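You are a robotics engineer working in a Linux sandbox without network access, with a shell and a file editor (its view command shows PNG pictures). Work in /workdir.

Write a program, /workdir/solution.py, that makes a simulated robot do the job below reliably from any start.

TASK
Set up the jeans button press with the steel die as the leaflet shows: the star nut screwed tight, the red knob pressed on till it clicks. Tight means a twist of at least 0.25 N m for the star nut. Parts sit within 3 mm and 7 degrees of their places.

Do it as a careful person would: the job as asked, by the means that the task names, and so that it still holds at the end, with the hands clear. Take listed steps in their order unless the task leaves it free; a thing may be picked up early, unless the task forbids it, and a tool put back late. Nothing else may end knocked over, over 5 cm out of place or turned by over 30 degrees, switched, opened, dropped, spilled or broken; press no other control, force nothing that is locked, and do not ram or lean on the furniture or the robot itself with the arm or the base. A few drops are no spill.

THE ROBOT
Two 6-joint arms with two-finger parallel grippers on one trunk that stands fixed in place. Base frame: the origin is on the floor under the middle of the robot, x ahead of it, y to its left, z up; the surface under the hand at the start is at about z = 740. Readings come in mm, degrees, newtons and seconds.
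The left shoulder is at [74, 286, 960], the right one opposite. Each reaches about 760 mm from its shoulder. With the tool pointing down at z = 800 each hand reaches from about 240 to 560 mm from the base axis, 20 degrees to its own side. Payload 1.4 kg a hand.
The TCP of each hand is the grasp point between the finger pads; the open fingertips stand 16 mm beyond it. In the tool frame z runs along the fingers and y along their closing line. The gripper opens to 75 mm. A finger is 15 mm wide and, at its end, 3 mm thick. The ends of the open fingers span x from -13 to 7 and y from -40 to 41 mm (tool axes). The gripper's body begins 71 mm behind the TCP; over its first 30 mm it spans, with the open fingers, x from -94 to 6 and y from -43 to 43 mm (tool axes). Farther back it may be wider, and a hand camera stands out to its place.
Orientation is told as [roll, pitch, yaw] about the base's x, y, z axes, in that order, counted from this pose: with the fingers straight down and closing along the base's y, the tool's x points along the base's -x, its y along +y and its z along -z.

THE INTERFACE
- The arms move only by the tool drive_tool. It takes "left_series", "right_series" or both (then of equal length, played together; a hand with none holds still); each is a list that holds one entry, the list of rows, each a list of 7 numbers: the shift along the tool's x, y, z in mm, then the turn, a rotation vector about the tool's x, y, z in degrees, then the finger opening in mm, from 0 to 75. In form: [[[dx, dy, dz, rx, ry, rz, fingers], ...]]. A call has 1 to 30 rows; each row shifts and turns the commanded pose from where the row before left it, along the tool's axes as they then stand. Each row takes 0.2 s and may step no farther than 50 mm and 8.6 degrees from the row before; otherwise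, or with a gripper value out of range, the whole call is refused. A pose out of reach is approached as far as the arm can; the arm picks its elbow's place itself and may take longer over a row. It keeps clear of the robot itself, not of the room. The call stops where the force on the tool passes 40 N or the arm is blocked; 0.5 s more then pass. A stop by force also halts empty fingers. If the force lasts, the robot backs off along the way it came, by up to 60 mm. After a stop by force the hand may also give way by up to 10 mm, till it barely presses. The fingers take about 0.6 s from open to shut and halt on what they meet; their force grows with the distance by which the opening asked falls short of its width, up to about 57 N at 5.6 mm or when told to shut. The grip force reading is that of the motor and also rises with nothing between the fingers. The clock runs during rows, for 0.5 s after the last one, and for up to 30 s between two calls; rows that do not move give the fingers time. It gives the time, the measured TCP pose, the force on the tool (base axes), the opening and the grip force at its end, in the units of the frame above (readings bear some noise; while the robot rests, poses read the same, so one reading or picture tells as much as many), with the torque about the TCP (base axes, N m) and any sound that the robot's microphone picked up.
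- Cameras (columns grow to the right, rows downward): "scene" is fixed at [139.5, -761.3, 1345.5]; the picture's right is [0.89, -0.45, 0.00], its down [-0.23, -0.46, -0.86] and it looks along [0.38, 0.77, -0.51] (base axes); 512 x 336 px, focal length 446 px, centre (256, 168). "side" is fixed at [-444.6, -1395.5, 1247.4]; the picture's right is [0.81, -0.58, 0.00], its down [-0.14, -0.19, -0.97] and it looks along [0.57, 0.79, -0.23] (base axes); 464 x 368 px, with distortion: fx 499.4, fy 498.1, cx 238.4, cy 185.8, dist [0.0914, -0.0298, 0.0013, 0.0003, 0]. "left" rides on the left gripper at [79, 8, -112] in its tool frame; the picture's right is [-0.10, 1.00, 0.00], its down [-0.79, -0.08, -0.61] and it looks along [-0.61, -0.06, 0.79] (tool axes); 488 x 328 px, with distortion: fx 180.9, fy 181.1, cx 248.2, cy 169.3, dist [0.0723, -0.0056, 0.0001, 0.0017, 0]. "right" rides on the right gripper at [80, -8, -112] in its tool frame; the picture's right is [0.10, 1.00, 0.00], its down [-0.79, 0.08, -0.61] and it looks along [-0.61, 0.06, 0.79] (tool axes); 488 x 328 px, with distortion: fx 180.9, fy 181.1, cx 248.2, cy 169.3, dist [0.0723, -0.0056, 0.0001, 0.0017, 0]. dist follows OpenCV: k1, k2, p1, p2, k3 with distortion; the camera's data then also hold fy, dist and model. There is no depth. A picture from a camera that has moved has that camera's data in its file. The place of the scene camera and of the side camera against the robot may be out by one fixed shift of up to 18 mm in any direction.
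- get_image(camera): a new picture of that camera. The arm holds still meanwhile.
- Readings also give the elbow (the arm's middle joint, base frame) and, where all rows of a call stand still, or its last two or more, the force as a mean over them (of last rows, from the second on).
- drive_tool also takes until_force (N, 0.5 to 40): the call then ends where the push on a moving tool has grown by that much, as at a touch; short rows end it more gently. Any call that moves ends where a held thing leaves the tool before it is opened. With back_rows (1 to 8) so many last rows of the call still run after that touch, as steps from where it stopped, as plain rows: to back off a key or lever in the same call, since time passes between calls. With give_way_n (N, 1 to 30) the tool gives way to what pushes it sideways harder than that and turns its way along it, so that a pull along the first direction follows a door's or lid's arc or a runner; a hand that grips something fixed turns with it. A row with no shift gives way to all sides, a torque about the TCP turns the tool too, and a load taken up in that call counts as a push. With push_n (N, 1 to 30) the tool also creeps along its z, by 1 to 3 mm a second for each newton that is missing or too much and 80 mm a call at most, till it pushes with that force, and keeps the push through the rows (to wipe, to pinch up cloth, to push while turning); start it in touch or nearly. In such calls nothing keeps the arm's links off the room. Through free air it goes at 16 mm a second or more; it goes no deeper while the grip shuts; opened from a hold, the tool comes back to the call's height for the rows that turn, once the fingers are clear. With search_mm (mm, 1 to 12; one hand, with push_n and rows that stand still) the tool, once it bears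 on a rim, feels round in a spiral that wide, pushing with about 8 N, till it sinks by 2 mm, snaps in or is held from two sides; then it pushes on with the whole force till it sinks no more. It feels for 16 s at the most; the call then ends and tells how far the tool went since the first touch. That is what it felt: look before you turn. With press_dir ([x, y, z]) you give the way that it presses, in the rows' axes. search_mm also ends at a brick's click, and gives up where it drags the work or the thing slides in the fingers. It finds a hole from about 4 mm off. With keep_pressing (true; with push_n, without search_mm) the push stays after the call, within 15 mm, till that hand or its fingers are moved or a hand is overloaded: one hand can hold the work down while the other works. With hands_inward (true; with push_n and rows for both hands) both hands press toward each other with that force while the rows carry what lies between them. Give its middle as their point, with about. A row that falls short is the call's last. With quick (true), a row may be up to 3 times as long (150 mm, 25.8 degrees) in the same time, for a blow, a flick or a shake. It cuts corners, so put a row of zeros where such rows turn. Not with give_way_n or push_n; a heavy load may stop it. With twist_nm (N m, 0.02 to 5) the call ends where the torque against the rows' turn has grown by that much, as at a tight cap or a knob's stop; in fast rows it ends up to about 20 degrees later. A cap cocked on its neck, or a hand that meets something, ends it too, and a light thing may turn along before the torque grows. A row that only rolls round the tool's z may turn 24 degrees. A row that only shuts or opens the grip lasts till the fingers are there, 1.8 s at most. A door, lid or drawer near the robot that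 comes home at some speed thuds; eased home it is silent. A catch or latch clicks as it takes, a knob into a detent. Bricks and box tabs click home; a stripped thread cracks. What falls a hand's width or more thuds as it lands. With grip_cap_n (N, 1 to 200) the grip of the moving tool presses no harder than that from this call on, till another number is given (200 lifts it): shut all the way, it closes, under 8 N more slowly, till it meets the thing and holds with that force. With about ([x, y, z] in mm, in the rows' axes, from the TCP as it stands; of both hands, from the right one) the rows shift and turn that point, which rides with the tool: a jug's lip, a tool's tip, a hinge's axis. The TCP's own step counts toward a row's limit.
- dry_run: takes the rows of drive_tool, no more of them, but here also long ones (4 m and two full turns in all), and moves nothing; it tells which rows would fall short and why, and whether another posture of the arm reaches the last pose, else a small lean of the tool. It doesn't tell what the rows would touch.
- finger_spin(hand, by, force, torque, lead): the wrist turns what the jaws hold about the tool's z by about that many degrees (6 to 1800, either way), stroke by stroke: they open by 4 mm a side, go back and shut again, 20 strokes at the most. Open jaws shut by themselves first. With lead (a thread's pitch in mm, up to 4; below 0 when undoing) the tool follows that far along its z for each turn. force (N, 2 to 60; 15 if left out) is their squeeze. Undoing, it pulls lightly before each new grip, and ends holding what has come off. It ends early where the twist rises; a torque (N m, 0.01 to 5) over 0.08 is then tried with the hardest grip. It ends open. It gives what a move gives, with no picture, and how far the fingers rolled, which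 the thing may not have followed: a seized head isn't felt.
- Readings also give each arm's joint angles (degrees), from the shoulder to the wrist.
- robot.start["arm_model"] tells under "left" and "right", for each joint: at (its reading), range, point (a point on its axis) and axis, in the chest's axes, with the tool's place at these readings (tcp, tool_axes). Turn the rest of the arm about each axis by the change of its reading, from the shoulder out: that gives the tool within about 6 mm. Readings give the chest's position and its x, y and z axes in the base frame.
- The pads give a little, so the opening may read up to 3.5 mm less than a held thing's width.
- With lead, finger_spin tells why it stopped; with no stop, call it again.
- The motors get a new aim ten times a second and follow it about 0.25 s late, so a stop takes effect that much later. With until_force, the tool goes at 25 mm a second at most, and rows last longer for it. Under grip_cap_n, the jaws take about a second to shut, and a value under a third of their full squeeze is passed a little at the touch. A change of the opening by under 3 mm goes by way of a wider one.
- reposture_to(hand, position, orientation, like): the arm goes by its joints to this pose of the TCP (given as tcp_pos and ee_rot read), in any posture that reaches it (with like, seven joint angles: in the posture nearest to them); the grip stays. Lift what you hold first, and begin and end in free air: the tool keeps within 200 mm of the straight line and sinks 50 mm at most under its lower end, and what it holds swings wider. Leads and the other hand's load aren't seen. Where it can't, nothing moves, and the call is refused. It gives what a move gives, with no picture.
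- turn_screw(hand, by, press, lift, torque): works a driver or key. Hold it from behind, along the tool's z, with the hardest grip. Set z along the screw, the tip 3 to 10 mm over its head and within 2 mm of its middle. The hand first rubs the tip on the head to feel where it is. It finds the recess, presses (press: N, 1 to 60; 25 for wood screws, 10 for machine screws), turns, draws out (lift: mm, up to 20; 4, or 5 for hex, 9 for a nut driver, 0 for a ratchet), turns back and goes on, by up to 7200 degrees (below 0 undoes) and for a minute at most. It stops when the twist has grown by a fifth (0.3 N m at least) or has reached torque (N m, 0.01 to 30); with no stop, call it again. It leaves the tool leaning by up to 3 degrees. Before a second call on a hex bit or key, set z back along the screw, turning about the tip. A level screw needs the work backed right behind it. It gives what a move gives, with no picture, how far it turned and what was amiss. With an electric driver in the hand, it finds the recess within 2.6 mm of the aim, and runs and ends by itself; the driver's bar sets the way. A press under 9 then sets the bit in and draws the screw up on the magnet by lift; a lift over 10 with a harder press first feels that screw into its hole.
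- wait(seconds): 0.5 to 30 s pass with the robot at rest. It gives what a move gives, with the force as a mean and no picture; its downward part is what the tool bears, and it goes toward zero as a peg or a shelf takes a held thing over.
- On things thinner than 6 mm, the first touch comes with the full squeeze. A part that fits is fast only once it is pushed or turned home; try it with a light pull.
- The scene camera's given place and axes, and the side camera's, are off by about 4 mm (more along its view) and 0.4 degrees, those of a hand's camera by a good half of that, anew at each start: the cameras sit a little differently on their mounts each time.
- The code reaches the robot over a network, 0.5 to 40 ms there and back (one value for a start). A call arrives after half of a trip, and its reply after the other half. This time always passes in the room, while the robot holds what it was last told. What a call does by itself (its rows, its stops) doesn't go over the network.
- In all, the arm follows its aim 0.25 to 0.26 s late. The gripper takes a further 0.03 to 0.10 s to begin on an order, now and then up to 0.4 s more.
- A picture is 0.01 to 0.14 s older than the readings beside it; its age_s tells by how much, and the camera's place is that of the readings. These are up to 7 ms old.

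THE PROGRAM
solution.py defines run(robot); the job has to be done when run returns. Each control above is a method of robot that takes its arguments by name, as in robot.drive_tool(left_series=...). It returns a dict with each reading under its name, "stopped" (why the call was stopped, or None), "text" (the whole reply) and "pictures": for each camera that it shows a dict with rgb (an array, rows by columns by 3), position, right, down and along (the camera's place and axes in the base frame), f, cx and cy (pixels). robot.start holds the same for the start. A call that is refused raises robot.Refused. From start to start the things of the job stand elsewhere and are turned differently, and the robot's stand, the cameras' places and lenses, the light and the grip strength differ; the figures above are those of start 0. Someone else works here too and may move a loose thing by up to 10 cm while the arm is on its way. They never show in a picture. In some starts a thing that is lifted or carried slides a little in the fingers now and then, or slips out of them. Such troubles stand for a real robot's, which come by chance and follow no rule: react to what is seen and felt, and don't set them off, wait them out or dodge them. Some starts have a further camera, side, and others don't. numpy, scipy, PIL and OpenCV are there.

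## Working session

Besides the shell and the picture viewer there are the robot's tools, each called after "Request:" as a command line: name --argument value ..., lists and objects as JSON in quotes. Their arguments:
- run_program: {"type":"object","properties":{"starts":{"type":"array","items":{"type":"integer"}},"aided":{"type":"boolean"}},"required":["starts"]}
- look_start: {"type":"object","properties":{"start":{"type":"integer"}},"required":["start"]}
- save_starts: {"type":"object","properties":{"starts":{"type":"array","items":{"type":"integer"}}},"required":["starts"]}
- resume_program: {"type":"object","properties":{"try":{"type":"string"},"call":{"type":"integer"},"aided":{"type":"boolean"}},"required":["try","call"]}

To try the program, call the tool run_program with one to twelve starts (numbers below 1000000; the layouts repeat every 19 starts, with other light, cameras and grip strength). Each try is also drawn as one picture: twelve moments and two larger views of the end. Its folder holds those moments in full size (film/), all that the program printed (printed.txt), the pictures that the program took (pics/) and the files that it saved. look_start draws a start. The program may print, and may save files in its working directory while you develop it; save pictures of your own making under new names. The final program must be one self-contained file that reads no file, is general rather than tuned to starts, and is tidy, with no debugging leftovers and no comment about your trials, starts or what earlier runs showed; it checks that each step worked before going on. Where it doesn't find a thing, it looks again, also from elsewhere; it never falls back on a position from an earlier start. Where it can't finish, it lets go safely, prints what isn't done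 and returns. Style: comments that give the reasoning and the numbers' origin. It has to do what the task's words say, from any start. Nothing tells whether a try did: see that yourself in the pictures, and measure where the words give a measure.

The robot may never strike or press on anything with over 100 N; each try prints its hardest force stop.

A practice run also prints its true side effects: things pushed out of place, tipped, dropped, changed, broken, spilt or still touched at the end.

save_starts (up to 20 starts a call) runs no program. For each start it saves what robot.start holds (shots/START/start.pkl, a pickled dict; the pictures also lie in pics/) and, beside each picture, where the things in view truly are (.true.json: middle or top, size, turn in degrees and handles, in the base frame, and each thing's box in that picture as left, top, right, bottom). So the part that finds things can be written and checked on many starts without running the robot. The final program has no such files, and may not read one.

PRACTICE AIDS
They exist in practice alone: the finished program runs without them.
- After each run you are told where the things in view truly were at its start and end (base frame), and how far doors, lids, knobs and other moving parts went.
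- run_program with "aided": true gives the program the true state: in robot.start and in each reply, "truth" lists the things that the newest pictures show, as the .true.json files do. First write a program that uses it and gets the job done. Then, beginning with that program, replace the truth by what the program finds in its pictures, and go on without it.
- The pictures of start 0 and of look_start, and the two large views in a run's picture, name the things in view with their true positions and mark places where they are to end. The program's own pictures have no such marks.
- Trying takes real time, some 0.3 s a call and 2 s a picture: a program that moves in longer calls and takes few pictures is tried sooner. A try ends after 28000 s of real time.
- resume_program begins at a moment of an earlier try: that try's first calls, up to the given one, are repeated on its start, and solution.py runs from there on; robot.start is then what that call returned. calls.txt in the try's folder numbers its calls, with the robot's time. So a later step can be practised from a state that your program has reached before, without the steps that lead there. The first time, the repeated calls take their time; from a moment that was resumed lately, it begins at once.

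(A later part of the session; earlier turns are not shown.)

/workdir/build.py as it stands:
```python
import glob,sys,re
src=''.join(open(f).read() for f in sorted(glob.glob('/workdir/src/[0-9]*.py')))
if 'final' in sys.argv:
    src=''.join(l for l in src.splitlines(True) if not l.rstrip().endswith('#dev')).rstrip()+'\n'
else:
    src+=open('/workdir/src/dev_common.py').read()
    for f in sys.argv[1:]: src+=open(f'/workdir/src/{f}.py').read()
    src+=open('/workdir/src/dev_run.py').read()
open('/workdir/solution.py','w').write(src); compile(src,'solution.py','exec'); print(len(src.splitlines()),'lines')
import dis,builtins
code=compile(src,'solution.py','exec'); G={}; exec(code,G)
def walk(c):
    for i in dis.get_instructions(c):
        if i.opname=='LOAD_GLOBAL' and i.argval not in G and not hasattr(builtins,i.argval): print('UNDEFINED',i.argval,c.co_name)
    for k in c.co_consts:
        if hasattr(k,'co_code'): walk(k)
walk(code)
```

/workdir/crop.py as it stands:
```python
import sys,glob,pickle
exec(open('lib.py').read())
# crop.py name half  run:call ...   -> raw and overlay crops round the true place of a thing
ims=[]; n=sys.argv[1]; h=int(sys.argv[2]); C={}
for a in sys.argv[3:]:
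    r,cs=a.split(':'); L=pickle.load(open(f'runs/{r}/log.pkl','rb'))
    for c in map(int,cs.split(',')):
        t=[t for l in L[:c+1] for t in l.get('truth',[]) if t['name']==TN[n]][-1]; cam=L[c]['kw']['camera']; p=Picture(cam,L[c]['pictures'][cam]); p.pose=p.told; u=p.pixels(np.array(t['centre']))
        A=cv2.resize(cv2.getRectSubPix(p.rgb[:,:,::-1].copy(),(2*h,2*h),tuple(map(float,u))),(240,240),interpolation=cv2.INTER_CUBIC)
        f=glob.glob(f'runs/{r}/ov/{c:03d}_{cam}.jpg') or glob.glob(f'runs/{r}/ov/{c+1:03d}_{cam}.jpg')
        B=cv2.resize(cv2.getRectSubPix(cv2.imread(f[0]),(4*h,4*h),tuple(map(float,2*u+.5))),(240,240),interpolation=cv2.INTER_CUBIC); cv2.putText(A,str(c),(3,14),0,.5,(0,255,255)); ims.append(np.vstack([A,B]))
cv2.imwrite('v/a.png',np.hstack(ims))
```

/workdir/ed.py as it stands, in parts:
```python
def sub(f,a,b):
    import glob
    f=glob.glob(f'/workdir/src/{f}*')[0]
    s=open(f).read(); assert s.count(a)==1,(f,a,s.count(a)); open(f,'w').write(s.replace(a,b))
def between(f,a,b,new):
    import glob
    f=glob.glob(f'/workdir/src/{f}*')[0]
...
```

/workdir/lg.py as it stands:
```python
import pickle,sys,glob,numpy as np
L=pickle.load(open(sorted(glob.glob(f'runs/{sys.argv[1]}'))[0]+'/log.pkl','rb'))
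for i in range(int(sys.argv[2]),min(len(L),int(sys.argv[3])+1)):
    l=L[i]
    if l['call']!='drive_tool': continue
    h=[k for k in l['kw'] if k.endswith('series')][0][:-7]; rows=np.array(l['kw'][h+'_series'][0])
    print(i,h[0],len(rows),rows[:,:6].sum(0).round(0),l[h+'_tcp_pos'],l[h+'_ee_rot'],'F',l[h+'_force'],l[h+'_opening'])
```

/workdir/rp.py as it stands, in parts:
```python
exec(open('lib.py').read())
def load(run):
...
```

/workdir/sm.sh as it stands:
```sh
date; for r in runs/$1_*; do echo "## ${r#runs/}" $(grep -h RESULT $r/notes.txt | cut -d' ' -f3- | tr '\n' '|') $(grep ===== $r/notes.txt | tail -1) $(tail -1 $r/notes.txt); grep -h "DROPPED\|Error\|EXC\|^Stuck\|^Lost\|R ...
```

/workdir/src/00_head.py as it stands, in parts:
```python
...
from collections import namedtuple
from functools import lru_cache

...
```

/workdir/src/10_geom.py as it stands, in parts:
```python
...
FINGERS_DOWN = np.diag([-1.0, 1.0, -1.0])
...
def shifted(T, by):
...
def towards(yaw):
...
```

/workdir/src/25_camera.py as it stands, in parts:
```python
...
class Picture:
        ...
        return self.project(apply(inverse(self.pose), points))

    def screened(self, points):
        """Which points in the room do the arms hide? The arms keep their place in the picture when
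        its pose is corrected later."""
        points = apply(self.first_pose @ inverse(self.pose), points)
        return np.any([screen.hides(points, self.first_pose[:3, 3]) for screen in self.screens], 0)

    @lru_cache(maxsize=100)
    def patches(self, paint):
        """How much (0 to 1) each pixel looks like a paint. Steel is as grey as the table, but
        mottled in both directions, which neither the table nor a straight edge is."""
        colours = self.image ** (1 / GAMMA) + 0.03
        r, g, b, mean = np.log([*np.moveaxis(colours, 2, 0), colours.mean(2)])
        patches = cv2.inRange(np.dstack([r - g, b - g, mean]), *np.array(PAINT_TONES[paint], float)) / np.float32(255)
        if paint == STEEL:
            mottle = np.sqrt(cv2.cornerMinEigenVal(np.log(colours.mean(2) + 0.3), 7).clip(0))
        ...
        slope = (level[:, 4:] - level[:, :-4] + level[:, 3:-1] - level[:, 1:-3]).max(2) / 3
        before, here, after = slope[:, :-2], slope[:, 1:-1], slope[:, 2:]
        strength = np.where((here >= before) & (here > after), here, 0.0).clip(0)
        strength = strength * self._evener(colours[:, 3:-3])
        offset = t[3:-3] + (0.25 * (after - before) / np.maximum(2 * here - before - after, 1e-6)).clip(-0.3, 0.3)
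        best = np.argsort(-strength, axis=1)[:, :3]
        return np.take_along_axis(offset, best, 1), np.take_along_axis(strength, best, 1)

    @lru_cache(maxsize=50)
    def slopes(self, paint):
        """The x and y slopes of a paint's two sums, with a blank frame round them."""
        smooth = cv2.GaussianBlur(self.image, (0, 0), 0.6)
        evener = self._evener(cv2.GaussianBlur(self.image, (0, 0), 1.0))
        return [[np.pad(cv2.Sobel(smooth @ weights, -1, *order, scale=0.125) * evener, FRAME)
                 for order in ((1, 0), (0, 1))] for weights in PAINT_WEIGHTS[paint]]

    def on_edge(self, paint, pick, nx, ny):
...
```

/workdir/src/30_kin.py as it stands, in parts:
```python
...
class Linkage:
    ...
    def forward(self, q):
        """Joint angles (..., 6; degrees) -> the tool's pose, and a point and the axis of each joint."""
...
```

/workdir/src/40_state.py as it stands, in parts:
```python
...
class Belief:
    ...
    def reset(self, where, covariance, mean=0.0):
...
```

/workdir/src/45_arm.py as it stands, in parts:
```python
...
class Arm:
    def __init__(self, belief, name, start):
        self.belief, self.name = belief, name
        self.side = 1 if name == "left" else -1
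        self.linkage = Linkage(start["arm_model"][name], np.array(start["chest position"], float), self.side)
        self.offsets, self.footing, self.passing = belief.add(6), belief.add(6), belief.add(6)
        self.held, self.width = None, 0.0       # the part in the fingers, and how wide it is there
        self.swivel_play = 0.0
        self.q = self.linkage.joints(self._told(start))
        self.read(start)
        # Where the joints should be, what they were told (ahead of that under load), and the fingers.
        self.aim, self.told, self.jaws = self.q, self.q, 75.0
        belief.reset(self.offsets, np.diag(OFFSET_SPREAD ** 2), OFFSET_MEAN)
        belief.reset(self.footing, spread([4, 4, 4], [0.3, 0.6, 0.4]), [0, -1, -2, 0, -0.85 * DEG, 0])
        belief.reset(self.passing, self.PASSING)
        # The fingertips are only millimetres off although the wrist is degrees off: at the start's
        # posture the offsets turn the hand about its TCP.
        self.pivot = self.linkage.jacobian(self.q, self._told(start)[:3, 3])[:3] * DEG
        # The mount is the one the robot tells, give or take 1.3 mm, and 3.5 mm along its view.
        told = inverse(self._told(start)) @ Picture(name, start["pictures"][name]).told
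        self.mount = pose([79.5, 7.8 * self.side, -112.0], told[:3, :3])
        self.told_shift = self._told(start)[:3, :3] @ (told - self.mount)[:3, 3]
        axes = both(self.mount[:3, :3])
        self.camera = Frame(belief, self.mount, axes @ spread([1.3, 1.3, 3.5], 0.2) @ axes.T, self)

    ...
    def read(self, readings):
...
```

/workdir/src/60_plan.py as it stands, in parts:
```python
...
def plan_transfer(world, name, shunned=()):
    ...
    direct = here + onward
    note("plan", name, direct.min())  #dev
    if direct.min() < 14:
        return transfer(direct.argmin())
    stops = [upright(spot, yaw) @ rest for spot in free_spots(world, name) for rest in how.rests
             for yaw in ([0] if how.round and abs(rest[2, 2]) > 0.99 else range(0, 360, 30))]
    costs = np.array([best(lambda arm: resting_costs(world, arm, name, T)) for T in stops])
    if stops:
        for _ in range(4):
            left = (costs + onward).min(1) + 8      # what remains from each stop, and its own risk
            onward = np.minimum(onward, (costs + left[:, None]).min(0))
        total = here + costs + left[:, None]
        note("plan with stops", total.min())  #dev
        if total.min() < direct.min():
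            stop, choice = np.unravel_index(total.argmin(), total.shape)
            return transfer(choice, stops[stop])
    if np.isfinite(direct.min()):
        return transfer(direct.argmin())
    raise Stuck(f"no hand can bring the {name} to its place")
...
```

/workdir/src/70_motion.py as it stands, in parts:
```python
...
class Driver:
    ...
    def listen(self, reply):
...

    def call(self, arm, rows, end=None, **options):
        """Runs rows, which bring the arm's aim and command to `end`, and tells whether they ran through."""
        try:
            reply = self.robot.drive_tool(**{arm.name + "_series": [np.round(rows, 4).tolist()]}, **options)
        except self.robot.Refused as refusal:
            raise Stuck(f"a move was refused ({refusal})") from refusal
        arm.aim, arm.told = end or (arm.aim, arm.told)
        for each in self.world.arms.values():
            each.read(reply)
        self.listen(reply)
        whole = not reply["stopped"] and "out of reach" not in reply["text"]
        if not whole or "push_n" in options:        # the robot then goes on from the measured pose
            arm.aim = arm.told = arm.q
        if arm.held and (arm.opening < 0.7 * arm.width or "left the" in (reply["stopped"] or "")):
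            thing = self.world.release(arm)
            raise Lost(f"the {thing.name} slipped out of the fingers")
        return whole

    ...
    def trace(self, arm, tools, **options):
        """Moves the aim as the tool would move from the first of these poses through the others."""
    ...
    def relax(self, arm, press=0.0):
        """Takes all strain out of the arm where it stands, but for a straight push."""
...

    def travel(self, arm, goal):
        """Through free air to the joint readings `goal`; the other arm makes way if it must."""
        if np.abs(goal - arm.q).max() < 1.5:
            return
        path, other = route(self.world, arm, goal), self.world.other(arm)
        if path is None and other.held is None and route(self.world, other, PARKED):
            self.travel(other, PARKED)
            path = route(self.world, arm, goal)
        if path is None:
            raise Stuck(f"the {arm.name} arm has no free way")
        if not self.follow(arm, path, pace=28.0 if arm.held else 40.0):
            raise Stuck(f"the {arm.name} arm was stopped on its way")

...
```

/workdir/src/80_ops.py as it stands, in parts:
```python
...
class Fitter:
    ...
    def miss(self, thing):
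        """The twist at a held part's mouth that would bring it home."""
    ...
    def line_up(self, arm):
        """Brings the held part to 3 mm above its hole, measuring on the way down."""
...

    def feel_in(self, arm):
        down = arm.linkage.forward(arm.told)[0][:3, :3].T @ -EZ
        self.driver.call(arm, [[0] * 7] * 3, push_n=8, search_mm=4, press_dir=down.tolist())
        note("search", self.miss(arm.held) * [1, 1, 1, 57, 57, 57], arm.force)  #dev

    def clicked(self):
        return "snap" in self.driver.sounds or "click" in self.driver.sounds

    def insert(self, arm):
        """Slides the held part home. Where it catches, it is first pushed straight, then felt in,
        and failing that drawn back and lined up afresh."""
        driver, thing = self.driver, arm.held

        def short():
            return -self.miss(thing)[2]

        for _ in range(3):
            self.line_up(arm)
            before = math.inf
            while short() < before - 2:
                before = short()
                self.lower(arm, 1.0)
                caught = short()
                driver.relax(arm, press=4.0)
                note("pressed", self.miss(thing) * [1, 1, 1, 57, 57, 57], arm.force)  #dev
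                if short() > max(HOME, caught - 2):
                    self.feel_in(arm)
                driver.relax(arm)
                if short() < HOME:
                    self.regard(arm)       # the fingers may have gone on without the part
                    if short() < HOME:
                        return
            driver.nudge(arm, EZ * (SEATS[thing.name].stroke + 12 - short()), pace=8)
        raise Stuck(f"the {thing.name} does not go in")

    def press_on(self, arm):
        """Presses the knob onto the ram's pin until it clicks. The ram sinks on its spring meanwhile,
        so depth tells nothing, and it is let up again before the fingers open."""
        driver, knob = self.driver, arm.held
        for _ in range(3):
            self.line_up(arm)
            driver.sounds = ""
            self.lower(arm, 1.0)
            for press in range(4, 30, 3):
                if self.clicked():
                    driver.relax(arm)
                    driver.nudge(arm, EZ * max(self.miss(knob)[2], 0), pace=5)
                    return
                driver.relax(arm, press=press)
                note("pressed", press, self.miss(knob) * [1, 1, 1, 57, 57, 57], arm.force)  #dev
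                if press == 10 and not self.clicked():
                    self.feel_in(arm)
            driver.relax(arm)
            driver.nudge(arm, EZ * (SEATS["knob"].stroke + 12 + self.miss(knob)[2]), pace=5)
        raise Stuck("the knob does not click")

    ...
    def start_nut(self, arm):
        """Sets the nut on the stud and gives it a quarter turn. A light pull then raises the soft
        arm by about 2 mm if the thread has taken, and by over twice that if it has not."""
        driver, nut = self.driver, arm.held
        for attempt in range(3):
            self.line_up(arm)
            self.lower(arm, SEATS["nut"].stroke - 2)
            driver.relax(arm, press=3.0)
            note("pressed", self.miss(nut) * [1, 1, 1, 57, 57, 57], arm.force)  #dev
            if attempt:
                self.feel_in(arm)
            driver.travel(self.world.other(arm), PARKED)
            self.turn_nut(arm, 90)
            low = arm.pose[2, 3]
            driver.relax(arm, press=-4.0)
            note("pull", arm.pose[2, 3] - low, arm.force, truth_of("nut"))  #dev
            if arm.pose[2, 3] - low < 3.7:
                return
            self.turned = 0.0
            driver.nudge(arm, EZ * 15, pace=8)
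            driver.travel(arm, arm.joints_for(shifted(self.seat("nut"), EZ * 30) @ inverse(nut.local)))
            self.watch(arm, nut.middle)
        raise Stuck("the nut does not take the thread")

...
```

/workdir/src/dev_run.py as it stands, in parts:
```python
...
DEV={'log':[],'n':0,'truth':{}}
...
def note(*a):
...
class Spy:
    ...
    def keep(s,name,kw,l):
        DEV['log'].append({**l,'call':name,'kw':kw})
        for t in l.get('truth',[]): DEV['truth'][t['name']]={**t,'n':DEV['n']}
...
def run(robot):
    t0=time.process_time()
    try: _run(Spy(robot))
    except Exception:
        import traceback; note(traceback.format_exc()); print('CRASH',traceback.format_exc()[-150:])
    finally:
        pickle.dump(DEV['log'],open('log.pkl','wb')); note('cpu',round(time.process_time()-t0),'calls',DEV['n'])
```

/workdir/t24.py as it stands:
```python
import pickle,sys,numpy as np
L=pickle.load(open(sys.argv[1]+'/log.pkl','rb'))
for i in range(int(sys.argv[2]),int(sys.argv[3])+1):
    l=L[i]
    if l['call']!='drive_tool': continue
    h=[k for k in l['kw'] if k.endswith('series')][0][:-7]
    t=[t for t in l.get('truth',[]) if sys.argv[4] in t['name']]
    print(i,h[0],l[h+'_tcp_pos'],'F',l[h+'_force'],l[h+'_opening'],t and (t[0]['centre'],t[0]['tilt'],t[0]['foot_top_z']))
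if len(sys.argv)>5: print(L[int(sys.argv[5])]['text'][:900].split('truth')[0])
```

```bash
cd /workdir && for r in runs/00[6-9]_* runs/01[0-6]_*; do [ -f $r/notes.txt ] && awk -v r=$r '/=====/{p=$3} / search /{print r,p,$0} / pressed /{n[p]++} END{s=""; for(k in n) if(k!="knob") s=s" "k":"n[k]; if(s) print r,s}' $r/notes.txt; done | cut -c1-150 | tail -50
cat > solution.py <<'EOF'
def run(robot):
    def show(tag, r):
        extra=[t for t in r["text"].split("\n") if not t.startswith(("time","left","right","chest"))]
        print(tag, r["time_s"], r["left_tcp_pos"], r["left_ee_rot"], r["left_opening"], r["stopped"], extra)
        return r
    def go(*rows, **k): return robot.drive_tool(left_series=[[list(r) for r in rows]], **k)
    def same(r, dx=0):
        p=list(r["left_tcp_pos"]); p[0]+=dx
        return robot.reposture_to(hand="left", position=p, orientation=list(r["left_ee_rot"]), like=list(r["left_joint angles"]))
    r=show("move", go(*[[-15,15,10,0,0,0,50]]*5))
    r=show("same", same(r))
    r=show("still", go([0,0,0,0,0,0,50]))
    r=show("down", go([0,0,20,0,0,0,50])); r=show("up", go([0,0,-20,0,0,0,50]))
    r=show("up", go([0,0,-20,0,0,0,50])); r=show("down", go([0,0,20,0,0,0,50]))
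    r=show("+20", same(r,20))
    r=show("out", go([-20,0,0,0,0,0,50])); r=show("in", go([20,0,0,0,0,0,50]))
    r=show("in", go([20,0,0,0,0,0,50])); r=show("out", go([-20,0,0,0,0,0,50]))
EOF
```

```text
runs/008_start1  die:1 ring:2 riser:1 head:1
runs/008_start14  die:1 ring:1 riser:1 head:1
runs/008_start8  die:1 ring:1 riser:2 head:1
runs/009_start1  nut:6 die:1 ring:1 riser:1 head:1
runs/009_start8 ring [108] search [-2.25 -1.77 -0.72 -0.03  2.45 -3.26] [-3.7  0.9  9.6]
runs/009_start8  die:1 ring:3
runs/010_start1  nut:1 die:1 ring:1 riser:1 spring:8 head:1
runs/010_start8  nut:1 die:1 ring:1 riser:2 ram:1 spring:1 head:1
runs/014_start2  nut:1 die:1 ring:1 riser:1 head:2
runs/015_start0  die:1 ring:1
runs/015_start10 riser [158] search [-0.3  -0.16 -1.52  0.5   1.43 -0.03] [ 1.3 -1.2 -1.5]
runs/015_start10  nut:1 die:1 ring:1 riser:2 head:1
runs/015_start12  nut:1 die:2 ring:1 riser:2 head:2
runs/015_start15  nut:1 die:1 ring:1 riser:1 ram:1 spring:1 head:1
runs/015_start4  nut:1 die:1 ring:1 riser:1 ram:1 spring:1 head:1
runs/016_start0  die:1 ring:1
runs/016_start1 riser [146] search [-0.14  1.    0.24  0.43 -0.06 -0.08] [-0.4 -1.  -2.2]
runs/016_start1  die:1 ring:1 riser:1
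runs/016_start10 spring [466] search [-3.19  3.86 -3.76  3.44  5.62  0.79] [ 0.8 -0.2 10.1]
runs/016_start10 spring [473] search [-2.37  0.76 -4.1   0.2  -2.73 -0.9 ] [ 0.  -0.3 11.7]
runs/016_start10  nut:1 die:1 ring:1 riser:1 spring:4 head:1
runs/016_start2  die:1 ring:2 riser:2
runs/016_start3  die:1 ring:1 riser:2
runs/016_start5  die:1 ring:1 riser:2
```

Request:
run_program --starts '[10]' --aided true

```text
start 10: the program ran to its end; ended at 10 s after 12 calls; force stops 0; side effects: none; picture: runs/017_start10/film.png
truly, at the start (base frame, mm): steel die middle [473.0, 76.0, 773.0], turned -13.0 degrees; guide ring middle [327.0, 309.0, 749.0], turned -138.0 degrees; square riser middle [424.0, 213.0, 765.0], turned -132.0 degrees; press head middle [564.0, 216.0, 754.0], turned 112.0 degrees; return spring middle [636.0, 290.0, 754.0], turned 16.0 degrees; ram middle [333.0, -113.0, 783.0], turned 168.0 degrees; star nut middle [503.0, 335.0, 750.0], turned 75.0 degrees; palm knob middle [496.0, 6.0, 756.0], turned 169.0 degrees; eyelet die middle [480.0, -65.0, 771.0], turned -90.0 degrees; die block middle [480.0, -65.0, 755.0], turned -90.0 degrees; yellow t-shirt middle [406.0, -287.0, 761.0], its own corners (two of the hem, then the upper outer ends) [[339.0, -249.0, 742.0], [456.0, -372.0, 742.0], [464.0, -339.0, 780.0], [356.0, -182.0, 741.0]], the middle of its top edge [503.0, -306.0, 744.0], 24% lying open
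truly, at the end (base frame, mm): steel die middle [473.0, 76.0, 773.0], turned -13.0 degrees; guide ring middle [327.0, 309.0, 749.0], turned -138.0 degrees; square riser middle [424.0, 213.0, 765.0], turned -132.0 degrees; press head middle [564.0, 216.0, 754.0], turned 112.0 degrees; return spring middle [636.0, 290.0, 754.0], turned 16.0 degrees; ram middle [333.0, -113.0, 783.0], turned 168.0 degrees; star nut middle [503.0, 335.0, 750.0], turned 75.0 degrees; palm knob middle [496.0, 6.0, 756.0], turned 169.0 degrees; eyelet die middle [480.0, -65.0, 771.0], turned -90.0 degrees; die block middle [480.0, -65.0, 755.0], turned -90.0 degrees; yellow t-shirt middle [406.0, -287.0, 761.0], its own corners (two of the hem, then the upper outer ends) [[339.0, -249.0, 742.0], [456.0, -372.0, 742.0], [464.0, -339.0, 780.0], [356.0, -182.0, 741.0]], the middle of its top edge [503.0, -306.0, 744.0], 24% lying open
move 1.5 [368.9, 337.0, 953.5] [0.3, 0.1, 0.1] 49.8 None []
same 2.2 [368.5, 337.1, 953.9] [0.4, 0.1, 0.1] 49.8 None []
still 3.0 [368.7, 336.7, 953.7] [0.3, 0.1, 0.1] 49.8 None []
down 3.7 [368.7, 336.8, 936.1] [0.4, -0.1, 0.1] 49.8 None []
up 4.4 [368.3, 336.3, 951.4] [0.3, 0.4, 0.0] 49.8 None []
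up 5.1 [368.5, 336.6, 971.2] [0.3, 0.4, 0.1] 49.8 None []
down 5.8 [368.2, 337.0, 954.0] [0.3, 0.3, 0.1] 49.8 None []
+20 6.6 [388.1, 337.7, 954.1] [0.4, -0.2, 0.1] 49.8 None []
out 7.3 [408.1, 337.8, 953.9] [0.3, -0.1, 0.1] 49.8 None []
in 8.1 [388.3, 336.6, 952.4] [0.3, 0.5, 0.2] 49.8 None []
in 8.8 [368.3, 336.7, 953.2] [0.3, 0.4, 0.2] 49.8 None []
out 9.5 [388.4, 336.9, 954.2] [0.3, -0.1, 0.0] 49.8 None []
```

```bash
cd /workdir && python3 build.py
cat src/55_find.py
```

```text
2371 lines
# ----------------------------------------------------------------------------------------------
# Finding things: their paint tells where to try, their outlines tell what is there and how it lies.
# ----------------------------------------------------------------------------------------------
CELL = 5.0      # of the grids that are laid over the table
PROBES = np.r_[np.eye(3), -np.eye(3)] * 10     # round a point, to try how much of it shows
Match = namedtuple("Match", "score name pose")
# With two close-ups among the pictures, right fits score 0.48 to 0.75 and wrong ones mostly under 0.42.
FAIR, SURE = 0.43, 0.52


def table_grid(centre, radius, cell=CELL):
    steps = np.arange(-radius, radius + 1, cell)
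    x, y = np.meshgrid(centre[0] + steps, centre[1] + steps, indexing="ij")
    return np.stack([x, y, np.full(x.shape, TABLE_Z)], -1)


def on_ground(world, points):
    """Points on the table, raised onto the base plate or the block where these lie under them."""
    points = points.copy()
    for name in {"base", "block"} & set(world.things):
        own = apply(inverse(world.things[name].pose), points)[..., :2]
        for low, high in SHAPES[name].boxes:
            over = ((own > low[:2]) & (own < high[:2])).all(-1) & (low[2] == 0)
            points[over, 2] = np.maximum(points[over, 2], TABLE_Z + high[2])
    return points


def within_reach(world, points):
    """Which points lie past the robot's own shelf and no farther out than a level hand gets?"""
    away = np.min([np.linalg.norm(points - arm.linkage.foot, axis=-1) for arm in world.arms.values()], 0)
    return (points[..., 0] > 170) & (away < 790)


def painted(world, pictures, paint, points):
    """Summed over the pictures that show each point (..., 3): how much it looks like a paint, and
    how many these pictures are."""
    flat = points.reshape(-1, 3)
    total, count = np.zeros((2, len(flat)))
    for picture in pictures:
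        pixels = picture.pixels(flat)
        shown = picture.inside(pixels)
        shown[shown] = ~world.hidden(picture, flat[shown])
        columns, rows = np.rint(pixels[shown]).astype(int).T
        total[shown] += picture.patches(paint)[rows, columns]
        count += shown
    return total.reshape(points.shape[:-1]), count.reshape(points.shape[:-1])


def likely_spots(world, pictures, name, centre, radius, most):
    """Places on the ground above which most pictures show a patch of a thing's paint and size, the
    likeliest first."""
    shape, grid = SHAPES[name], on_ground(world, table_grid(centre, radius))
    likeness = 0.0
    for height in [14.0] + [72.0] * (name == "ram"):        # of a standing ram, the collar shows best
        total, count = painted(world, pictures, shape.paint, grid + EZ * height)
        size = 6.0 if shape.paint == STEEL else shape.reach / 2.5
        patch, surround = (cv2.GaussianBlur(total / (count + 1.5), (0, 0), width / CELL) for width in (size, 3 * size))
        free = (world.clearance(grid + EZ * height, 0.0) > 8) & within_reach(world, grid)
        if "leaflet" in world.things:       # its print is mottled too
            own = apply(inverse(world.things["leaflet"].pose), grid + EZ * height)
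            free &= (own[..., 2] > 20) | (np.abs(own[..., 1]) > SHAPES["leaflet"].high[1] + 20)
        likeness = np.maximum(likeness, (patch - surround) * free)
    spots, enough = [], max(0.02, 0.25 * likeness.max())
    while len(spots) < most and likeness.max() > enough:
        spots.append(grid[np.unravel_index(likeness.argmax(), likeness.shape)])
        likeness[np.linalg.norm((grid - spots[-1])[..., :2], axis=2) < 3 * size] = 0
    return spots


def ways_to_lie(name):
    """Poses of a thing at rest over the origin, in steps that move its ends by about 5 mm."""
    shape, how = SHAPES[name], HANDLING.get(name)
    ways = []
    for rest in how.rests if how else [pose(-shape.middle * [1, 1, 0])]:
        period = 360 / how.turns if how and abs(rest[2, 2]) > 0.99 else 360
        if name == "nut" and period < 360:      # round to the fingers, but its six lobes show
            period = 60
        count = 1 if period == 360 / ROUND else math.ceil(period * DEG * shape.reach / 6)
        ways += [upright((0, 0, 0), period * k / count) @ rest for k in range(count)]
    return ways


def slide_to_fit(world, pictures, name, T, radius):
    """Slides a thing over the table, up to `radius` from the pose T, to where most of its outline
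    lies on edges in the pictures. The score is that share."""
    shifts = table_grid((0, 0), radius, 1.0) * [1, 1, 0]
    total, weights = np.zeros(shifts.shape[:2]), 1.0
    for picture in pictures:
        points, normals, paints = world.outline(picture, name, T)
        if len(points) >= 15:
            into, thin = inverse(picture.pose) @ T, len(points) // 90 + 1
            pixels, outward, scale = picture.trace(apply(into, points[::thin]), normals[::thin] @ into[:3, :3].T)
            middle = apply(T, points.mean(0))
            moves = picture.pixels(middle + shifts) - picture.pixels(middle)
            span = int(min(np.abs(moves).max() + 2, FRAME - 1))
            # A picture's pose may be a pixel out, so each may take the best of its neighbouring shifts.
            scores = picture.shift_scores(pixels, outward, paints[::thin], span)
            scores = 0.6 * scores + 0.4 * cv2.dilate(scores, np.ones((3, 3)))
            weight = math.sqrt(len(points)) * min(scale.mean(), 1.2)
            total += weight * sample(scores, moves + span, cv2.BORDER_CONSTANT)
            weights += weight
    best = np.unravel_index(total.argmax(), total.shape)
    return Match(total[best] / weights, name, shifted(T, shifts[best]))


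def clearest(world, pictures, point, count, but=()):
    """The pictures that show the surroundings of a point largest."""
    probes = point + PROBES

    def size(picture):
        shown = picture.inside(picture.pixels(probes)) & ~world.hidden(picture, probes, but)
        return shown.mean() * picture.focal[0] / norm(point - picture.pose[:3, 3])

    return [picture for picture in sorted(pictures, key=size, reverse=True)[:count] if size(picture) > 0]


def match_at(world, pictures, name, spot):
    """The best fit of a thing that rests near a spot: a few pictures sift the ways in which it
    can lie, and more of them decide between the best."""
    shape = SHAPES[name]
    pictures, radius = clearest(world, pictures, spot + EZ * 14, 8), round(8 + 0.7 * min(shape.reach, 60))
    around = on_ground(world, table_grid(spot, 2 * CELL))
    tries = [shifted(way, [*spot[:2], z]) for way in ways_to_lie(name) for z in np.unique(around[..., 2])]
    rough = sorted((slide_to_fit(world, pictures[:3], name, T, radius) for T in tries), key=lambda match: -match.score)
    step = 2 / shape.reach / DEG
    fine = [slide_to_fit(world, pictures, name, turned_on_table(match.pose, shape, turn), 6)
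            for match in rough[:5] for turn in (-step, 0, step)]
    best = max(fine, key=lambda match: match.score)
    # The spring's plain outline also fits the die's head fairly well.
    return best._replace(score=best.score * (0.9 if name == "spring" else 1.0))


def turned_on_table(T, shape, degrees):
    middle = apply(T, shape.middle)
    return upright(middle, degrees) @ shifted(T, -middle)


def has_room(world, match):
    """A fit that lies partly within another thing has only borrowed that thing's edges."""
    return (world.clearance(apply(match.pose, SHAPES[match.name].points), 0.0) < -1).mean() < 0.1


def search(world, pictures, name, centre, radius):
    """Fits of a thing within `radius` of a centre, the best first."""
    matches = []
    for spot in likely_spots(world, pictures, name, centre, radius, 14 if SHAPES[name].paint == STEEL else 3):
        match = match_at(world, pictures, name, spot)
        if has_room(world, match):
            matches.append(match)
            if match.score > SURE + 0.03:
                break
    matches.sort(key=lambda match: -match.score)
    return [match for i, match in enumerate(matches) if all(norm((match.pose - better.pose)[:3, 3]) > 25 for better in matches[:i])]


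def find_leaflet(world):
    """The leaflet stands behind the press and faces it. Only on its true plane do all pictures show
    print at the same points; that gives a first pose, which its outline then improves."""
    base, cell, lean = world.things["base"].middle, 12.0, pose(R=rot(-EY * LEAFLET_SLOPE * DEG))
    sheet = apply(lean, [[x, y, 0] for x in np.linspace(25, 265, 9) for y in np.linspace(-195, 195, 20)])
    heights, layer = np.unique(sheet[:, 2].round(), return_inverse=True)
    grid = table_grid(base, 55 * cell, cell)
    total, count = painted(world, world.album, STEEL, grid[:, :, None] + np.outer(heights, EZ))
    agreed = (total / (count + 2)) ** 2
    feet, best = table_grid(base, 33 * cell, cell).reshape(-1, 3), Match(0.0, "leaflet", None)
    for yaw in range(-100, 101, 4):
        ahead = feet[(feet - base) @ towards(yaw) > np.maximum(60, np.abs((feet - base) @ towards(yaw + 90)))]
        cells = np.rint((ahead[:, None] + apply(upright(-grid[0, 0], yaw), sheet)) / cell).astype(int).clip(0, len(grid) - 1)
        scores = agreed[cells[..., 0], cells[..., 1], layer].mean(1)
        if scores.max() > best.score:
            best = Match(scores.max(), "leaflet", upright(ahead[scores.argmax()], yaw) @ lean)
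    # Its foot and top tell its turn and distance; then its sides tell its place along the foot.
    for radius, turns, sides in ((25, np.arange(-10, 10.1, 2), [0]), (8, np.arange(-2, 2.1, 0.8), [0]),
                                 (5, [0], range(-72, 73, 8)), (5, (-1, -0.5, 0, 0.5, 1), [0])):
        tries = [turned_on_table(best.pose @ pose(EY * side), SHAPES["leaflet"], turn) for turn in turns for side in sides]
        best = max((slide_to_fit(world, world.album, "leaflet", T, radius) for T in tries), key=lambda match: match.score)
    return best


def find_walls(world):
    """The planes of green walls to either side of the press: beyond such a wall's foot, the table's
    plane looks green."""
    base, away, walls = world.things["base"].pose, np.arange(250, 700, 5), []
    for side in (1, -1):
        strip = apply(base, [[[x, side * y, 0] for x in range(-120, 200, 20)] for y in away])
        total, count = (each.sum(1) for each in painted(world, world.album, GREEN, strip))
        beyond = ((total - 0.4 * count) / (count + 5))[::-1].cumsum()[::-1]
        if beyond.max() > 1:
            normal = -side * base[:3, 1]
            walls.append(np.r_[normal, away[beyond.argmax()] - normal @ base[:3, 3]])
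    return walls


def find_cloth(world):
    """Points on and in the T-shirt: where nearly all pictures show its yellow, in one large heap."""
    grid = table_grid(world.things["base"].middle, 600, 10.0)[:, :, None] + np.outer(np.arange(4, 70, 10), EZ)
    total, count = painted(world, world.album, CLOTH, grid)
    inside = np.cumprod((count >= 2) & (total > 0.6 * count), axis=2).astype(np.uint8)
    heap = cv2.morphologyEx(inside[..., 0], cv2.MORPH_CLOSE, np.ones((7, 7)))       # dark folds leave gaps
    heap = cv2.morphologyEx(heap, cv2.MORPH_OPEN, np.ones((6, 6)))
    inside[..., :2] |= heap[..., None]
    return grid[inside * cv2.dilate(heap, np.ones((5, 5)))[..., None] > 0]
```

```bash
cd /workdir && cat > e.py <<'EOF'
from ed import *
sub('25','@lru_cache(maxsize=100)','@lru_cache(maxsize=45)')
sub('25','@lru_cache(maxsize=50)','@lru_cache(maxsize=20)')
sub('70','''        if not whole or "push_n" in options:        # the robot then goes on from the measured pose
            arm.aim = arm.told = arm.q
''','''        if not whole:       # the robot goes on from where it stopped, and the arm springs back a little from there
            arm.aim, arm.told, arm.adrift = arm.q, arm.q, True
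''')
sub('70','''        for each in self.world.arms.values():
            each.read(reply)
        self.listen(reply)
        whole =''','''        self.read(reply)
        whole =''')
sub('70','''    def call(self, arm''','''    def read(self, reply):
        for arm in self.world.arms.values():
            arm.read(reply)
        self.listen(reply)

    def call(self, arm''')
sub('70','''    def travel(self, arm, goal):
        """Through free air to the joint readings `goal`; the other arm makes way if it must."""
        if np.abs(goal - arm.q).max() < 1.5:
            return
''','''    def anchor(self, arm):
        """Rows count from the commanded pose, which cannot be read. Sending the arm to the very pose
        that it has makes that known again."""
        q = arm.q
        T = arm.linkage.forward(q)[0]
        angles = Rotation.from_matrix(T[:3, :3] @ FINGERS_DOWN.T).as_euler("xyz", degrees=True)
        with suppress(self.robot.Refused):      # nothing has moved then, and the next journey tries again
            self.read(self.robot.reposture_to(hand=arm.name, position=T[:3, 3].tolist(), orientation=angles.tolist(),
                                              like=np.insert(q, 2, 0).tolist()))
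            arm.aim, arm.told, arm.adrift = q, q, False
        note("anchor", arm.name, arm.q - q, arm.adrift)  #dev

    def travel(self, arm, goal):
        """Through free air to the joint readings `goal`; the other arm makes way if it must."""
        if np.abs(goal - arm.q).max() < 1.5:
            return
        if arm.adrift or np.abs(arm.aim - arm.q).max() > 2.5:
            self.anchor(arm)
''')
sub('00','from functools import','from contextlib import suppress\nfrom functools import')
sub('45','''        belief.reset(self.offsets, np.diag''','''        self.adrift = False     # whether a stop has left `told` inexact
        belief.reset(self.offsets, np.diag''')
between('80','    def feel_in(self, arm):','    def clicked','''    def stir(self, arm, press):
        """Leads a part that has caught round a small spiral about its hole's axis, pushing it down."""
        T, along = arm.pose, np.linspace(0, 1, 49)
        spiral = [4 * math.sin(math.pi * t) * towards(1080 * t) + self.miss(arm.held)[:3] * [1, 1, 0] * min(4 * t, 1) for t in along]
        self.driver.relax(arm, press)
        self.driver.trace(arm, shifted(T, np.array(spiral)), pace=2, press=press)
        note("search", self.miss(arm.held) * [1, 1, 1, 57, 57, 57], arm.force)  #dev

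''')
sub('80','then felt in,','then stirred,')
sub('80','''        for _ in range(3):
            self.line_up(arm)
            before = math.inf''','''        for _ in range(4):
            self.line_up(arm)
            before = math.inf''')
sub('80','''                    self.feel_in(arm)
                driver.relax(arm)
''','''                    self.stir(arm, 3.0)
                driver.relax(arm, press=1.5)        # with no push at all, the arm may spring up by 2 mm
''')
sub('80','''                if press == 10 and not self.clicked():
                    self.feel_in(arm)''','''                if press == 10 and not self.clicked():
                    self.stir(arm, 7.0)''')
sub('80','''            if attempt:
                self.feel_in(arm)''','''            if attempt:
                self.stir(arm, 3.0)''')
sub('dev_run',"DEV['log'].append({**l,'call':name,'kw':kw})","with open('log.pkl','ab') as f: pickle.dump({**l,'call':name,'kw':kw},f)")
sub('dev_run',"pickle.dump(DEV['log'],open('log.pkl','wb')); note('cpu',round(time.process_time()-t0),'calls',DEV['n'])","import resource; note('cpu',round(time.process_time()-t0),'MB',resource.getrusage(resource.RUSAGE_SELF).ru_maxrss//1024)")
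EOF
python3 e.py && python3 build.py && cat > logs.py <<'EOF'
import pickle
def loadlog(path):
    L=[]
    with open(path,'rb') as f:
        while True:
            try: x=pickle.load(f)
            except Exception: return L
            L+=x if isinstance(x,list) else [x]
EOF
sed -i "s/pickle.load(open(\(.*log.pkl'\),'rb'))/__import__('logs').loadlog(\1)/" rp.py crop.py lg.py t24.py && grep -c loadlog rp.py crop.py lg.py t24.py && grep -n "def shifted" -A8 src/10_geom.py; rm -rf runs/00[4-9]_* runs/01[2-4]_*
```

```text
2393 lines
rp.py:1
crop.py:1
lg.py:1
t24.py:1
70:def shifted(T, by):
71-    return poses(T[..., :3, 3] + by, T[..., :3, :3])
72-
73-
74-def twisted(T, twist):
75-    """T shifted and turned about its own origin; the twist is given in the outer axes."""
76-    return pose(T[:3, 3] + twist[:3], rot(twist[3:]) @ T[:3, :3])
77-
78-
```

Request:
run_program --starts '[9,12,0,10,1]' --aided true

```text
start 9: the program ran to its end; ended at 958 s after 668 calls; force stops 0; side effects: none; picture: runs/018_start9/film.png
truly, at the start (base frame, mm): steel die middle [496.0, -121.0, 753.0], turned -107.0 degrees; guide ring middle [353.0, -84.0, 749.0], turned 15.0 degrees; square riser middle [484.0, 188.0, 765.0], turned 95.0 degrees; press head middle [387.0, 181.0, 754.0], turned -146.0 degrees; return spring middle [461.0, 80.0, 754.0], turned -33.0 degrees; ram middle [592.0, 62.0, 783.0], turned 83.0 degrees; star nut middle [378.0, -2.0, 750.0], turned 13.0 degrees; palm knob middle [286.0, -104.0, 756.0], turned -46.0 degrees; eyelet die middle [480.0, -165.0, 771.0], turned -90.0 degrees; die block middle [480.0, -165.0, 755.0], turned -90.0 degrees; yellow t-shirt middle [406.0, -387.0, 761.0], its own corners (two of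 the hem, then the upper outer ends) [[339.0, -349.0, 742.0], [456.0, -472.0, 742.0], [464.0, -439.0, 780.0], [356.0, -282.0, 741.0]], the middle of its top edge [503.0, -406.0, 744.0], 24% lying open
truly, at the end (base frame, mm): steel die middle [465.0, -20.0, 761.0], turned -168.0 degrees; guide ring middle [465.0, -20.0, 769.0], turned 69.0 degrees; square riser middle [541.0, -20.0, 785.0], turned 90.0 degrees; press head middle [503.0, -20.0, 824.0], turned -90.0 degrees; return spring middle [465.0, -20.0, 847.0], turned -45.0 degrees; ram middle [465.0, -20.0, 840.0], turned 68.0 degrees; star nut middle [541.0, -20.0, 848.0], turned -26.0 degrees; palm knob middle [465.0, -20.0, 890.0], turned -56.0 degrees; yellow t-shirt middle [406.0, -387.0, 761.0], its own corners (two of the hem, then the upper outer ends) [[339.0, -349.0, 742.0], [456.0, -472.0, 742.0], [464.0, -439.0, 780.0], [356.0, -282.0, 741.0]], the middle of its top edge [503.0, -406.0, 744.0], 24% lying open; eyelet die middle [480.0, -166.0, 771.0], turned -90.0 degrees; die block middle [480.0, -166.0, 755.0], turned -90.0 degrees
Trying again: the die slipped out of the fingers.
Trying again: the right arm is at the end of its reach.
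The press is set up.

start 12: the program ran to its end; ended at 900 s after 592 calls; force stops 0; side effects: none; picture: runs/018_start12/film.png
truly, at the start (base frame, mm): steel die middle [579.0, -50.0, 751.0], turned 87.0 degrees; guide ring middle [308.0, 30.0, 749.0], turned 138.0 degrees; square riser middle [470.0, 211.0, 765.0], turned 133.0 degrees; press head middle [440.0, 103.0, 754.0], turned -5.0 degrees; return spring middle [548.0, -178.0, 754.0], turned 85.0 degrees; ram middle [315.0, -245.0, 783.0], turned -68.0 degrees; star nut middle [283.0, -134.0, 750.0], turned -11.0 degrees; palm knob middle [529.0, -271.0, 756.0], turned -89.0 degrees; yellow t-shirt middle [356.0, -387.0, 761.0], its own corners (two of the hem, then the upper outer ends) [[289.0, -349.0, 742.0], [406.0, -472.0, 742.0], [414.0, -439.0, 780.0], [306.0, -282.0, 741.0]], the middle of its top edge [453.0, -406.0, 744.0], 24% lying open; eyelet die middle [430.0, -165.0, 771.0], turned -90.0 degrees; die block middle [430.0, -165.0, 755.0], turned -90.0 degrees
truly, at the end (base frame, mm): steel die middle [415.0, -20.0, 761.0], turned 78.0 degrees; guide ring middle [415.0, -21.0, 769.0], turned 93.0 degrees; square riser middle [491.0, -20.0, 785.0], turned 180.0 degrees; press head middle [453.0, -20.0, 824.0], turned -90.0 degrees; return spring middle [415.0, -20.0, 847.0], turned 102.0 degrees; ram middle [415.0, -21.0, 840.0], turned -53.0 degrees; star nut middle [491.0, -20.0, 848.0], turned -14.0 degrees; palm knob middle [415.0, -21.0, 890.0], turned -65.0 degrees; yellow t-shirt middle [356.0, -387.0, 761.0], its own corners (two of the hem, then the upper outer ends) [[289.0, -349.0, 742.0], [406.0, -472.0, 742.0], [414.0, -439.0, 780.0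], [306.0, -282.0, 741.0]], the middle of its top edge [453.0, -406.0, 744.0], 24% lying open; eyelet die middle [430.0, -165.0, 771.0], turned -90.0 degrees; die block middle [430.0, -165.0, 755.0], turned -90.0 degrees
Trying again: the die does not show in its place.
Trying again: the spring does not show in its place.
The press is set up.

start 0: the program ran to its end; ended at 943 s after 658 calls; force stops 0; side effects: none; picture: runs/018_start0/film.png
truly, at the start (base frame, mm): steel die middle [489.0, -72.0, 753.0], turned -69.0 degrees; guide ring middle [391.0, -61.0, 749.0], turned -36.0 degrees; square riser middle [575.0, 102.0, 765.0], turned -31.0 degrees; press head middle [358.0, 78.0, 754.0], turned -141.0 degrees; return spring middle [346.0, -170.0, 754.0], turned -78.0 degrees; ram middle [455.0, -171.0, 787.0], turned -143.0 degrees; star nut middle [317.0, -236.0, 750.0], turned -116.0 degrees; palm knob middle [316.0, -66.0, 756.0], turned -134.0 degrees; eyelet die middle [506.0, -196.0, 771.0], turned -84.0 degrees; die block middle [506.0, -196.0, 755.0], turned -84.0 degrees; yellow t-shirt middle [406.0, -387.0, 761.0], its own corners (two of the hem, then the upper outer ends) [[339.0, -349.0, 742.0], [456.0, -472.0, 742.0], [464.0, -439.0, 780.0], [356.0, -282.0, 741.0]], the middle of its top edge [503.0, -406.0, 744.0], 24% lying open
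truly, at the end (base frame, mm): steel die middle [465.0, -20.0, 761.0], turned 89.0 degrees; guide ring middle [465.0, -20.0, 769.0], turned 33.0 degrees; square riser middle [541.0, -20.0, 785.0], turned 0.0 degrees; press head middle [503.0, -20.0, 824.0], turned -90.0 degrees; return spring middle [465.0, -20.0, 847.0], turned -72.0 degrees; ram middle [465.0, -20.0, 840.0], turned 151.0 degrees; star nut middle [541.0, -20.0, 848.0], turned -66.0 degrees; palm knob middle [465.0, -20.0, 890.0], turned -139.0 degrees; yellow t-shirt middle [406.0, -387.0, 761.0], its own corners (two of the hem, then the upper outer ends) [[339.0, -349.0, 742.0], [456.0, -472.0, 742.0], [464.0, -439.0, 780.0], [356.0, -282.0, 741.0]], the middle of its top edge [503.0, -406.0, 744.0], 24% lying open; eyelet die middle [506.0, -197.0, 771.0], turned -84.0 degrees; die block middle [506.0, -197.0, 755.0], turned -84.0 degrees
Trying again: the riser does not show in its place.
Trying again: the spring does not show in its place.
Trying again: the ram slipped out of the fingers.
The press is set up.

start 10: the program ran to its end; ended at 822 s after 578 calls; force stops 0; side effects: none; picture: runs/018_start10/film.png
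truly, at the start (base frame, mm): steel die middle [473.0, 76.0, 773.0], turned -13.0 degrees; guide ring middle [327.0, 309.0, 749.0], turned -138.0 degrees; square riser middle [424.0, 213.0, 765.0], turned -132.0 degrees; press head middle [564.0, 216.0, 754.0], turned 112.0 degrees; return spring middle [636.0, 290.0, 754.0], turned 16.0 degrees; ram middle [333.0, -113.0, 783.0], turned 168.0 degrees; star nut middle [503.0, 335.0, 750.0], turned 75.0 degrees; palm knob middle [496.0, 6.0, 756.0], turned 169.0 degrees; eyelet die middle [480.0, -65.0, 771.0], turned -90.0 degrees; die block middle [480.0, -65.0, 755.0], turned -90.0 degrees; yellow t-shirt middle [406.0, -287.0, 761.0], its own corners (two of the hem, then the upper outer ends) [[339.0, -249.0, 742.0], [456.0, -372.0, 742.0], [464.0, -339.0, 780.0], [356.0, -182.0, 741.0]], the middle of its top edge [503.0, -306.0, 744.0], 24% lying open
truly, at the end (base frame, mm): steel die middle [465.0, 80.0, 761.0], turned 18.0 degrees; guide ring middle [466.0, 80.0, 769.0], turned 114.0 degrees; square riser middle [541.0, 80.0, 785.0], turned -90.0 degrees; press head middle [503.0, 80.0, 824.0], turned -90.0 degrees; return spring middle [465.0, 80.0, 847.0], turned -20.0 degrees; ram middle [465.0, 80.0, 840.0], turned -176.0 degrees; star nut middle [541.0, 80.0, 848.0], turned 6.0 degrees; palm knob middle [465.0, 81.0, 890.0], turned 130.0 degrees; yellow t-shirt middle [406.0, -287.0, 761.0], its own corners (two of the hem, then the upper outer ends) [[339.0, -249.0, 742.0], [456.0, -372.0, 742.0], [464.0, -339.0, 780.0], [356.0, -182.0, 741.0]], the middle of its top edge [503.0, -306.0, 744.0], 24% lying open; eyelet die middle [480.0, -65.0, 771.0], turned -90.0 degrees; die block middle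 [480.0, -65.0, 755.0], turned -90.0 degrees
Trying again: the ring does not show in its place.
The press is set up.

start 1: the program ran to its end; ended at 714 s after 488 calls; force stops 0; side effects: none; picture: runs/018_start1/film.png
truly, at the start (base frame, mm): steel die middle [499.0, 414.0, 753.0], turned -114.0 degrees; guide ring middle [575.0, 388.0, 749.0], turned 46.0 degrees; square riser middle [395.0, 539.0, 765.0], turned 162.0 degrees; press head middle [251.0, 413.0, 754.0], turned 93.0 degrees; return spring middle [439.0, 75.0, 754.0], turned 11.0 degrees; ram middle [414.0, 159.0, 783.0], turned 150.0 degrees; star nut middle [316.0, 253.0, 750.0], turned 137.0 degrees; palm knob middle [411.0, 459.0, 756.0], turned 42.0 degrees; eyelet die middle [527.0, 223.0, 771.0], turned -45.0 degrees; die block middle [527.0, 223.0, 755.0], turned -45.0 degrees; yellow t-shirt middle [631.0, 14.0, 761.0], its own corners (two of the hem, then the upper outer ends) [[558.0, -7.0, 742.0], [726.0, -11.0, 742.0], [709.0, 18.0, 780.0], [521.0, 52.0, 741.0]], the middle of its top edge [713.0, 69.0, 744.0], 24% lying open; leaflet middle [633.0, 572.0, 873.0], turned -36.0 degrees
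truly, at the end (base frame, mm): steel die middle [414.0, 314.0, 761.0], turned 178.0 degrees; guide ring middle [413.0, 314.0, 769.0], turned 90.0 degrees; square riser middle [467.0, 368.0, 785.0], turned 135.0 degrees; press head middle [441.0, 342.0, 824.0], turned -45.0 degrees; return spring middle [414.0, 315.0, 847.0], turned 41.0 degrees; ram middle [414.0, 315.0, 840.0], turned 167.0 degrees; star nut middle [467.0, 368.0, 848.0], turned 129.0 degrees; palm knob middle [414.0, 315.0, 890.0], turned 11.0 degrees; eyelet die middle [527.0, 223.0, 771.0], turned -45.0 degrees; die block middle [527.0, 223.0, 755.0], turned -45.0 degrees; leaflet middle [633.0, 572.0, 873.0], turned -36.0 degrees
The press is set up.
```

```bash
cd /workdir && sh sm.sh 018
```

```text
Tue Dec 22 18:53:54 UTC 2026
## 018_start0 die 3 |ring 2 |riser 3 |head 2 0|nut 2 |spring 2 |ram 2 |knob 2 |block 8 | [619] ===== knob {} [658] cpu 105 MB 360
[24] DROPPED picture right {'base': 0.3913700096920814}
[132] EXC Lost('the riser does not show in its place') ([645.0, 157.0, 765.0], -38.0, 0, [740.0, 790.0], 0)
[492] EXC Lost('the spring does not show in its place') ([346.0, -170.0, 754.0], -78.0, 0, [740.0, 768.0], 0)
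[552] EXC Lost('the ram slipped out of the fingers') ([447.0, -124.0, 754.0], -165.0, 79, [729.0, 779.0], 0)
## 018_start1 die 2 |ring 1 |riser 4 |head 3 -1|nut 3 |spring 1 |ram 2 |knob 3 |block 7 | [448] ===== knob {} [488] cpu 97 MB 342
## 018_start10 die 2 |ring 1 |riser 2 |head 2 1|nut 2 |spring 2 |ram 2 |knob 3 |block 8 | [535] ===== knob {} [578] cpu 106 MB 349
[101] EXC Lost('the ring does not show in its place') ([347.0, 355.0, 749.0], -132.0, 0, [740.0, 758.0], 0)
## 018_start12 die 8 t90/90 |ring 7 |riser 8 |head 8 0|nut 7 |spring 9 |ram 8 |knob 8 |block 10 | [555] ===== knob {'nut': 11} [592] cpu 122 MB 358
[0] DROPPED picture right {'base': 0.198354974511853}
[94] EXC Lost('the die does not show in its place') ([350.0, 116.0, 751.0], 180.0, 90, [736.0, 766.0], 0)
[463] EXC Lost('the spring does not show in its place') ([548.0, -178.0, 754.0], 85.0, 0, [740.0, 768.0], 0)
## 018_start9 die 2 t180/180 |ring 1 |riser 1 |head 1 0|nut 2 |spring 2 |ram 1 |knob 2 |block 7 | [627] ===== knob {} [668] cpu 128 MB 337
[24] DROPPED picture right {'base': 0.3861095009498283}
[131] EXC Lost('the die slipped out of the fingers') ([334.0, -164.0, 768.0], -158.0, 148, [750.0, 787.0], 0)
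[527] EXC Stuck('the right arm is at the end of its reach') ([541.0, -20.0, 848.0], -21.0, 0, [838.0, 859.0], 0)
```

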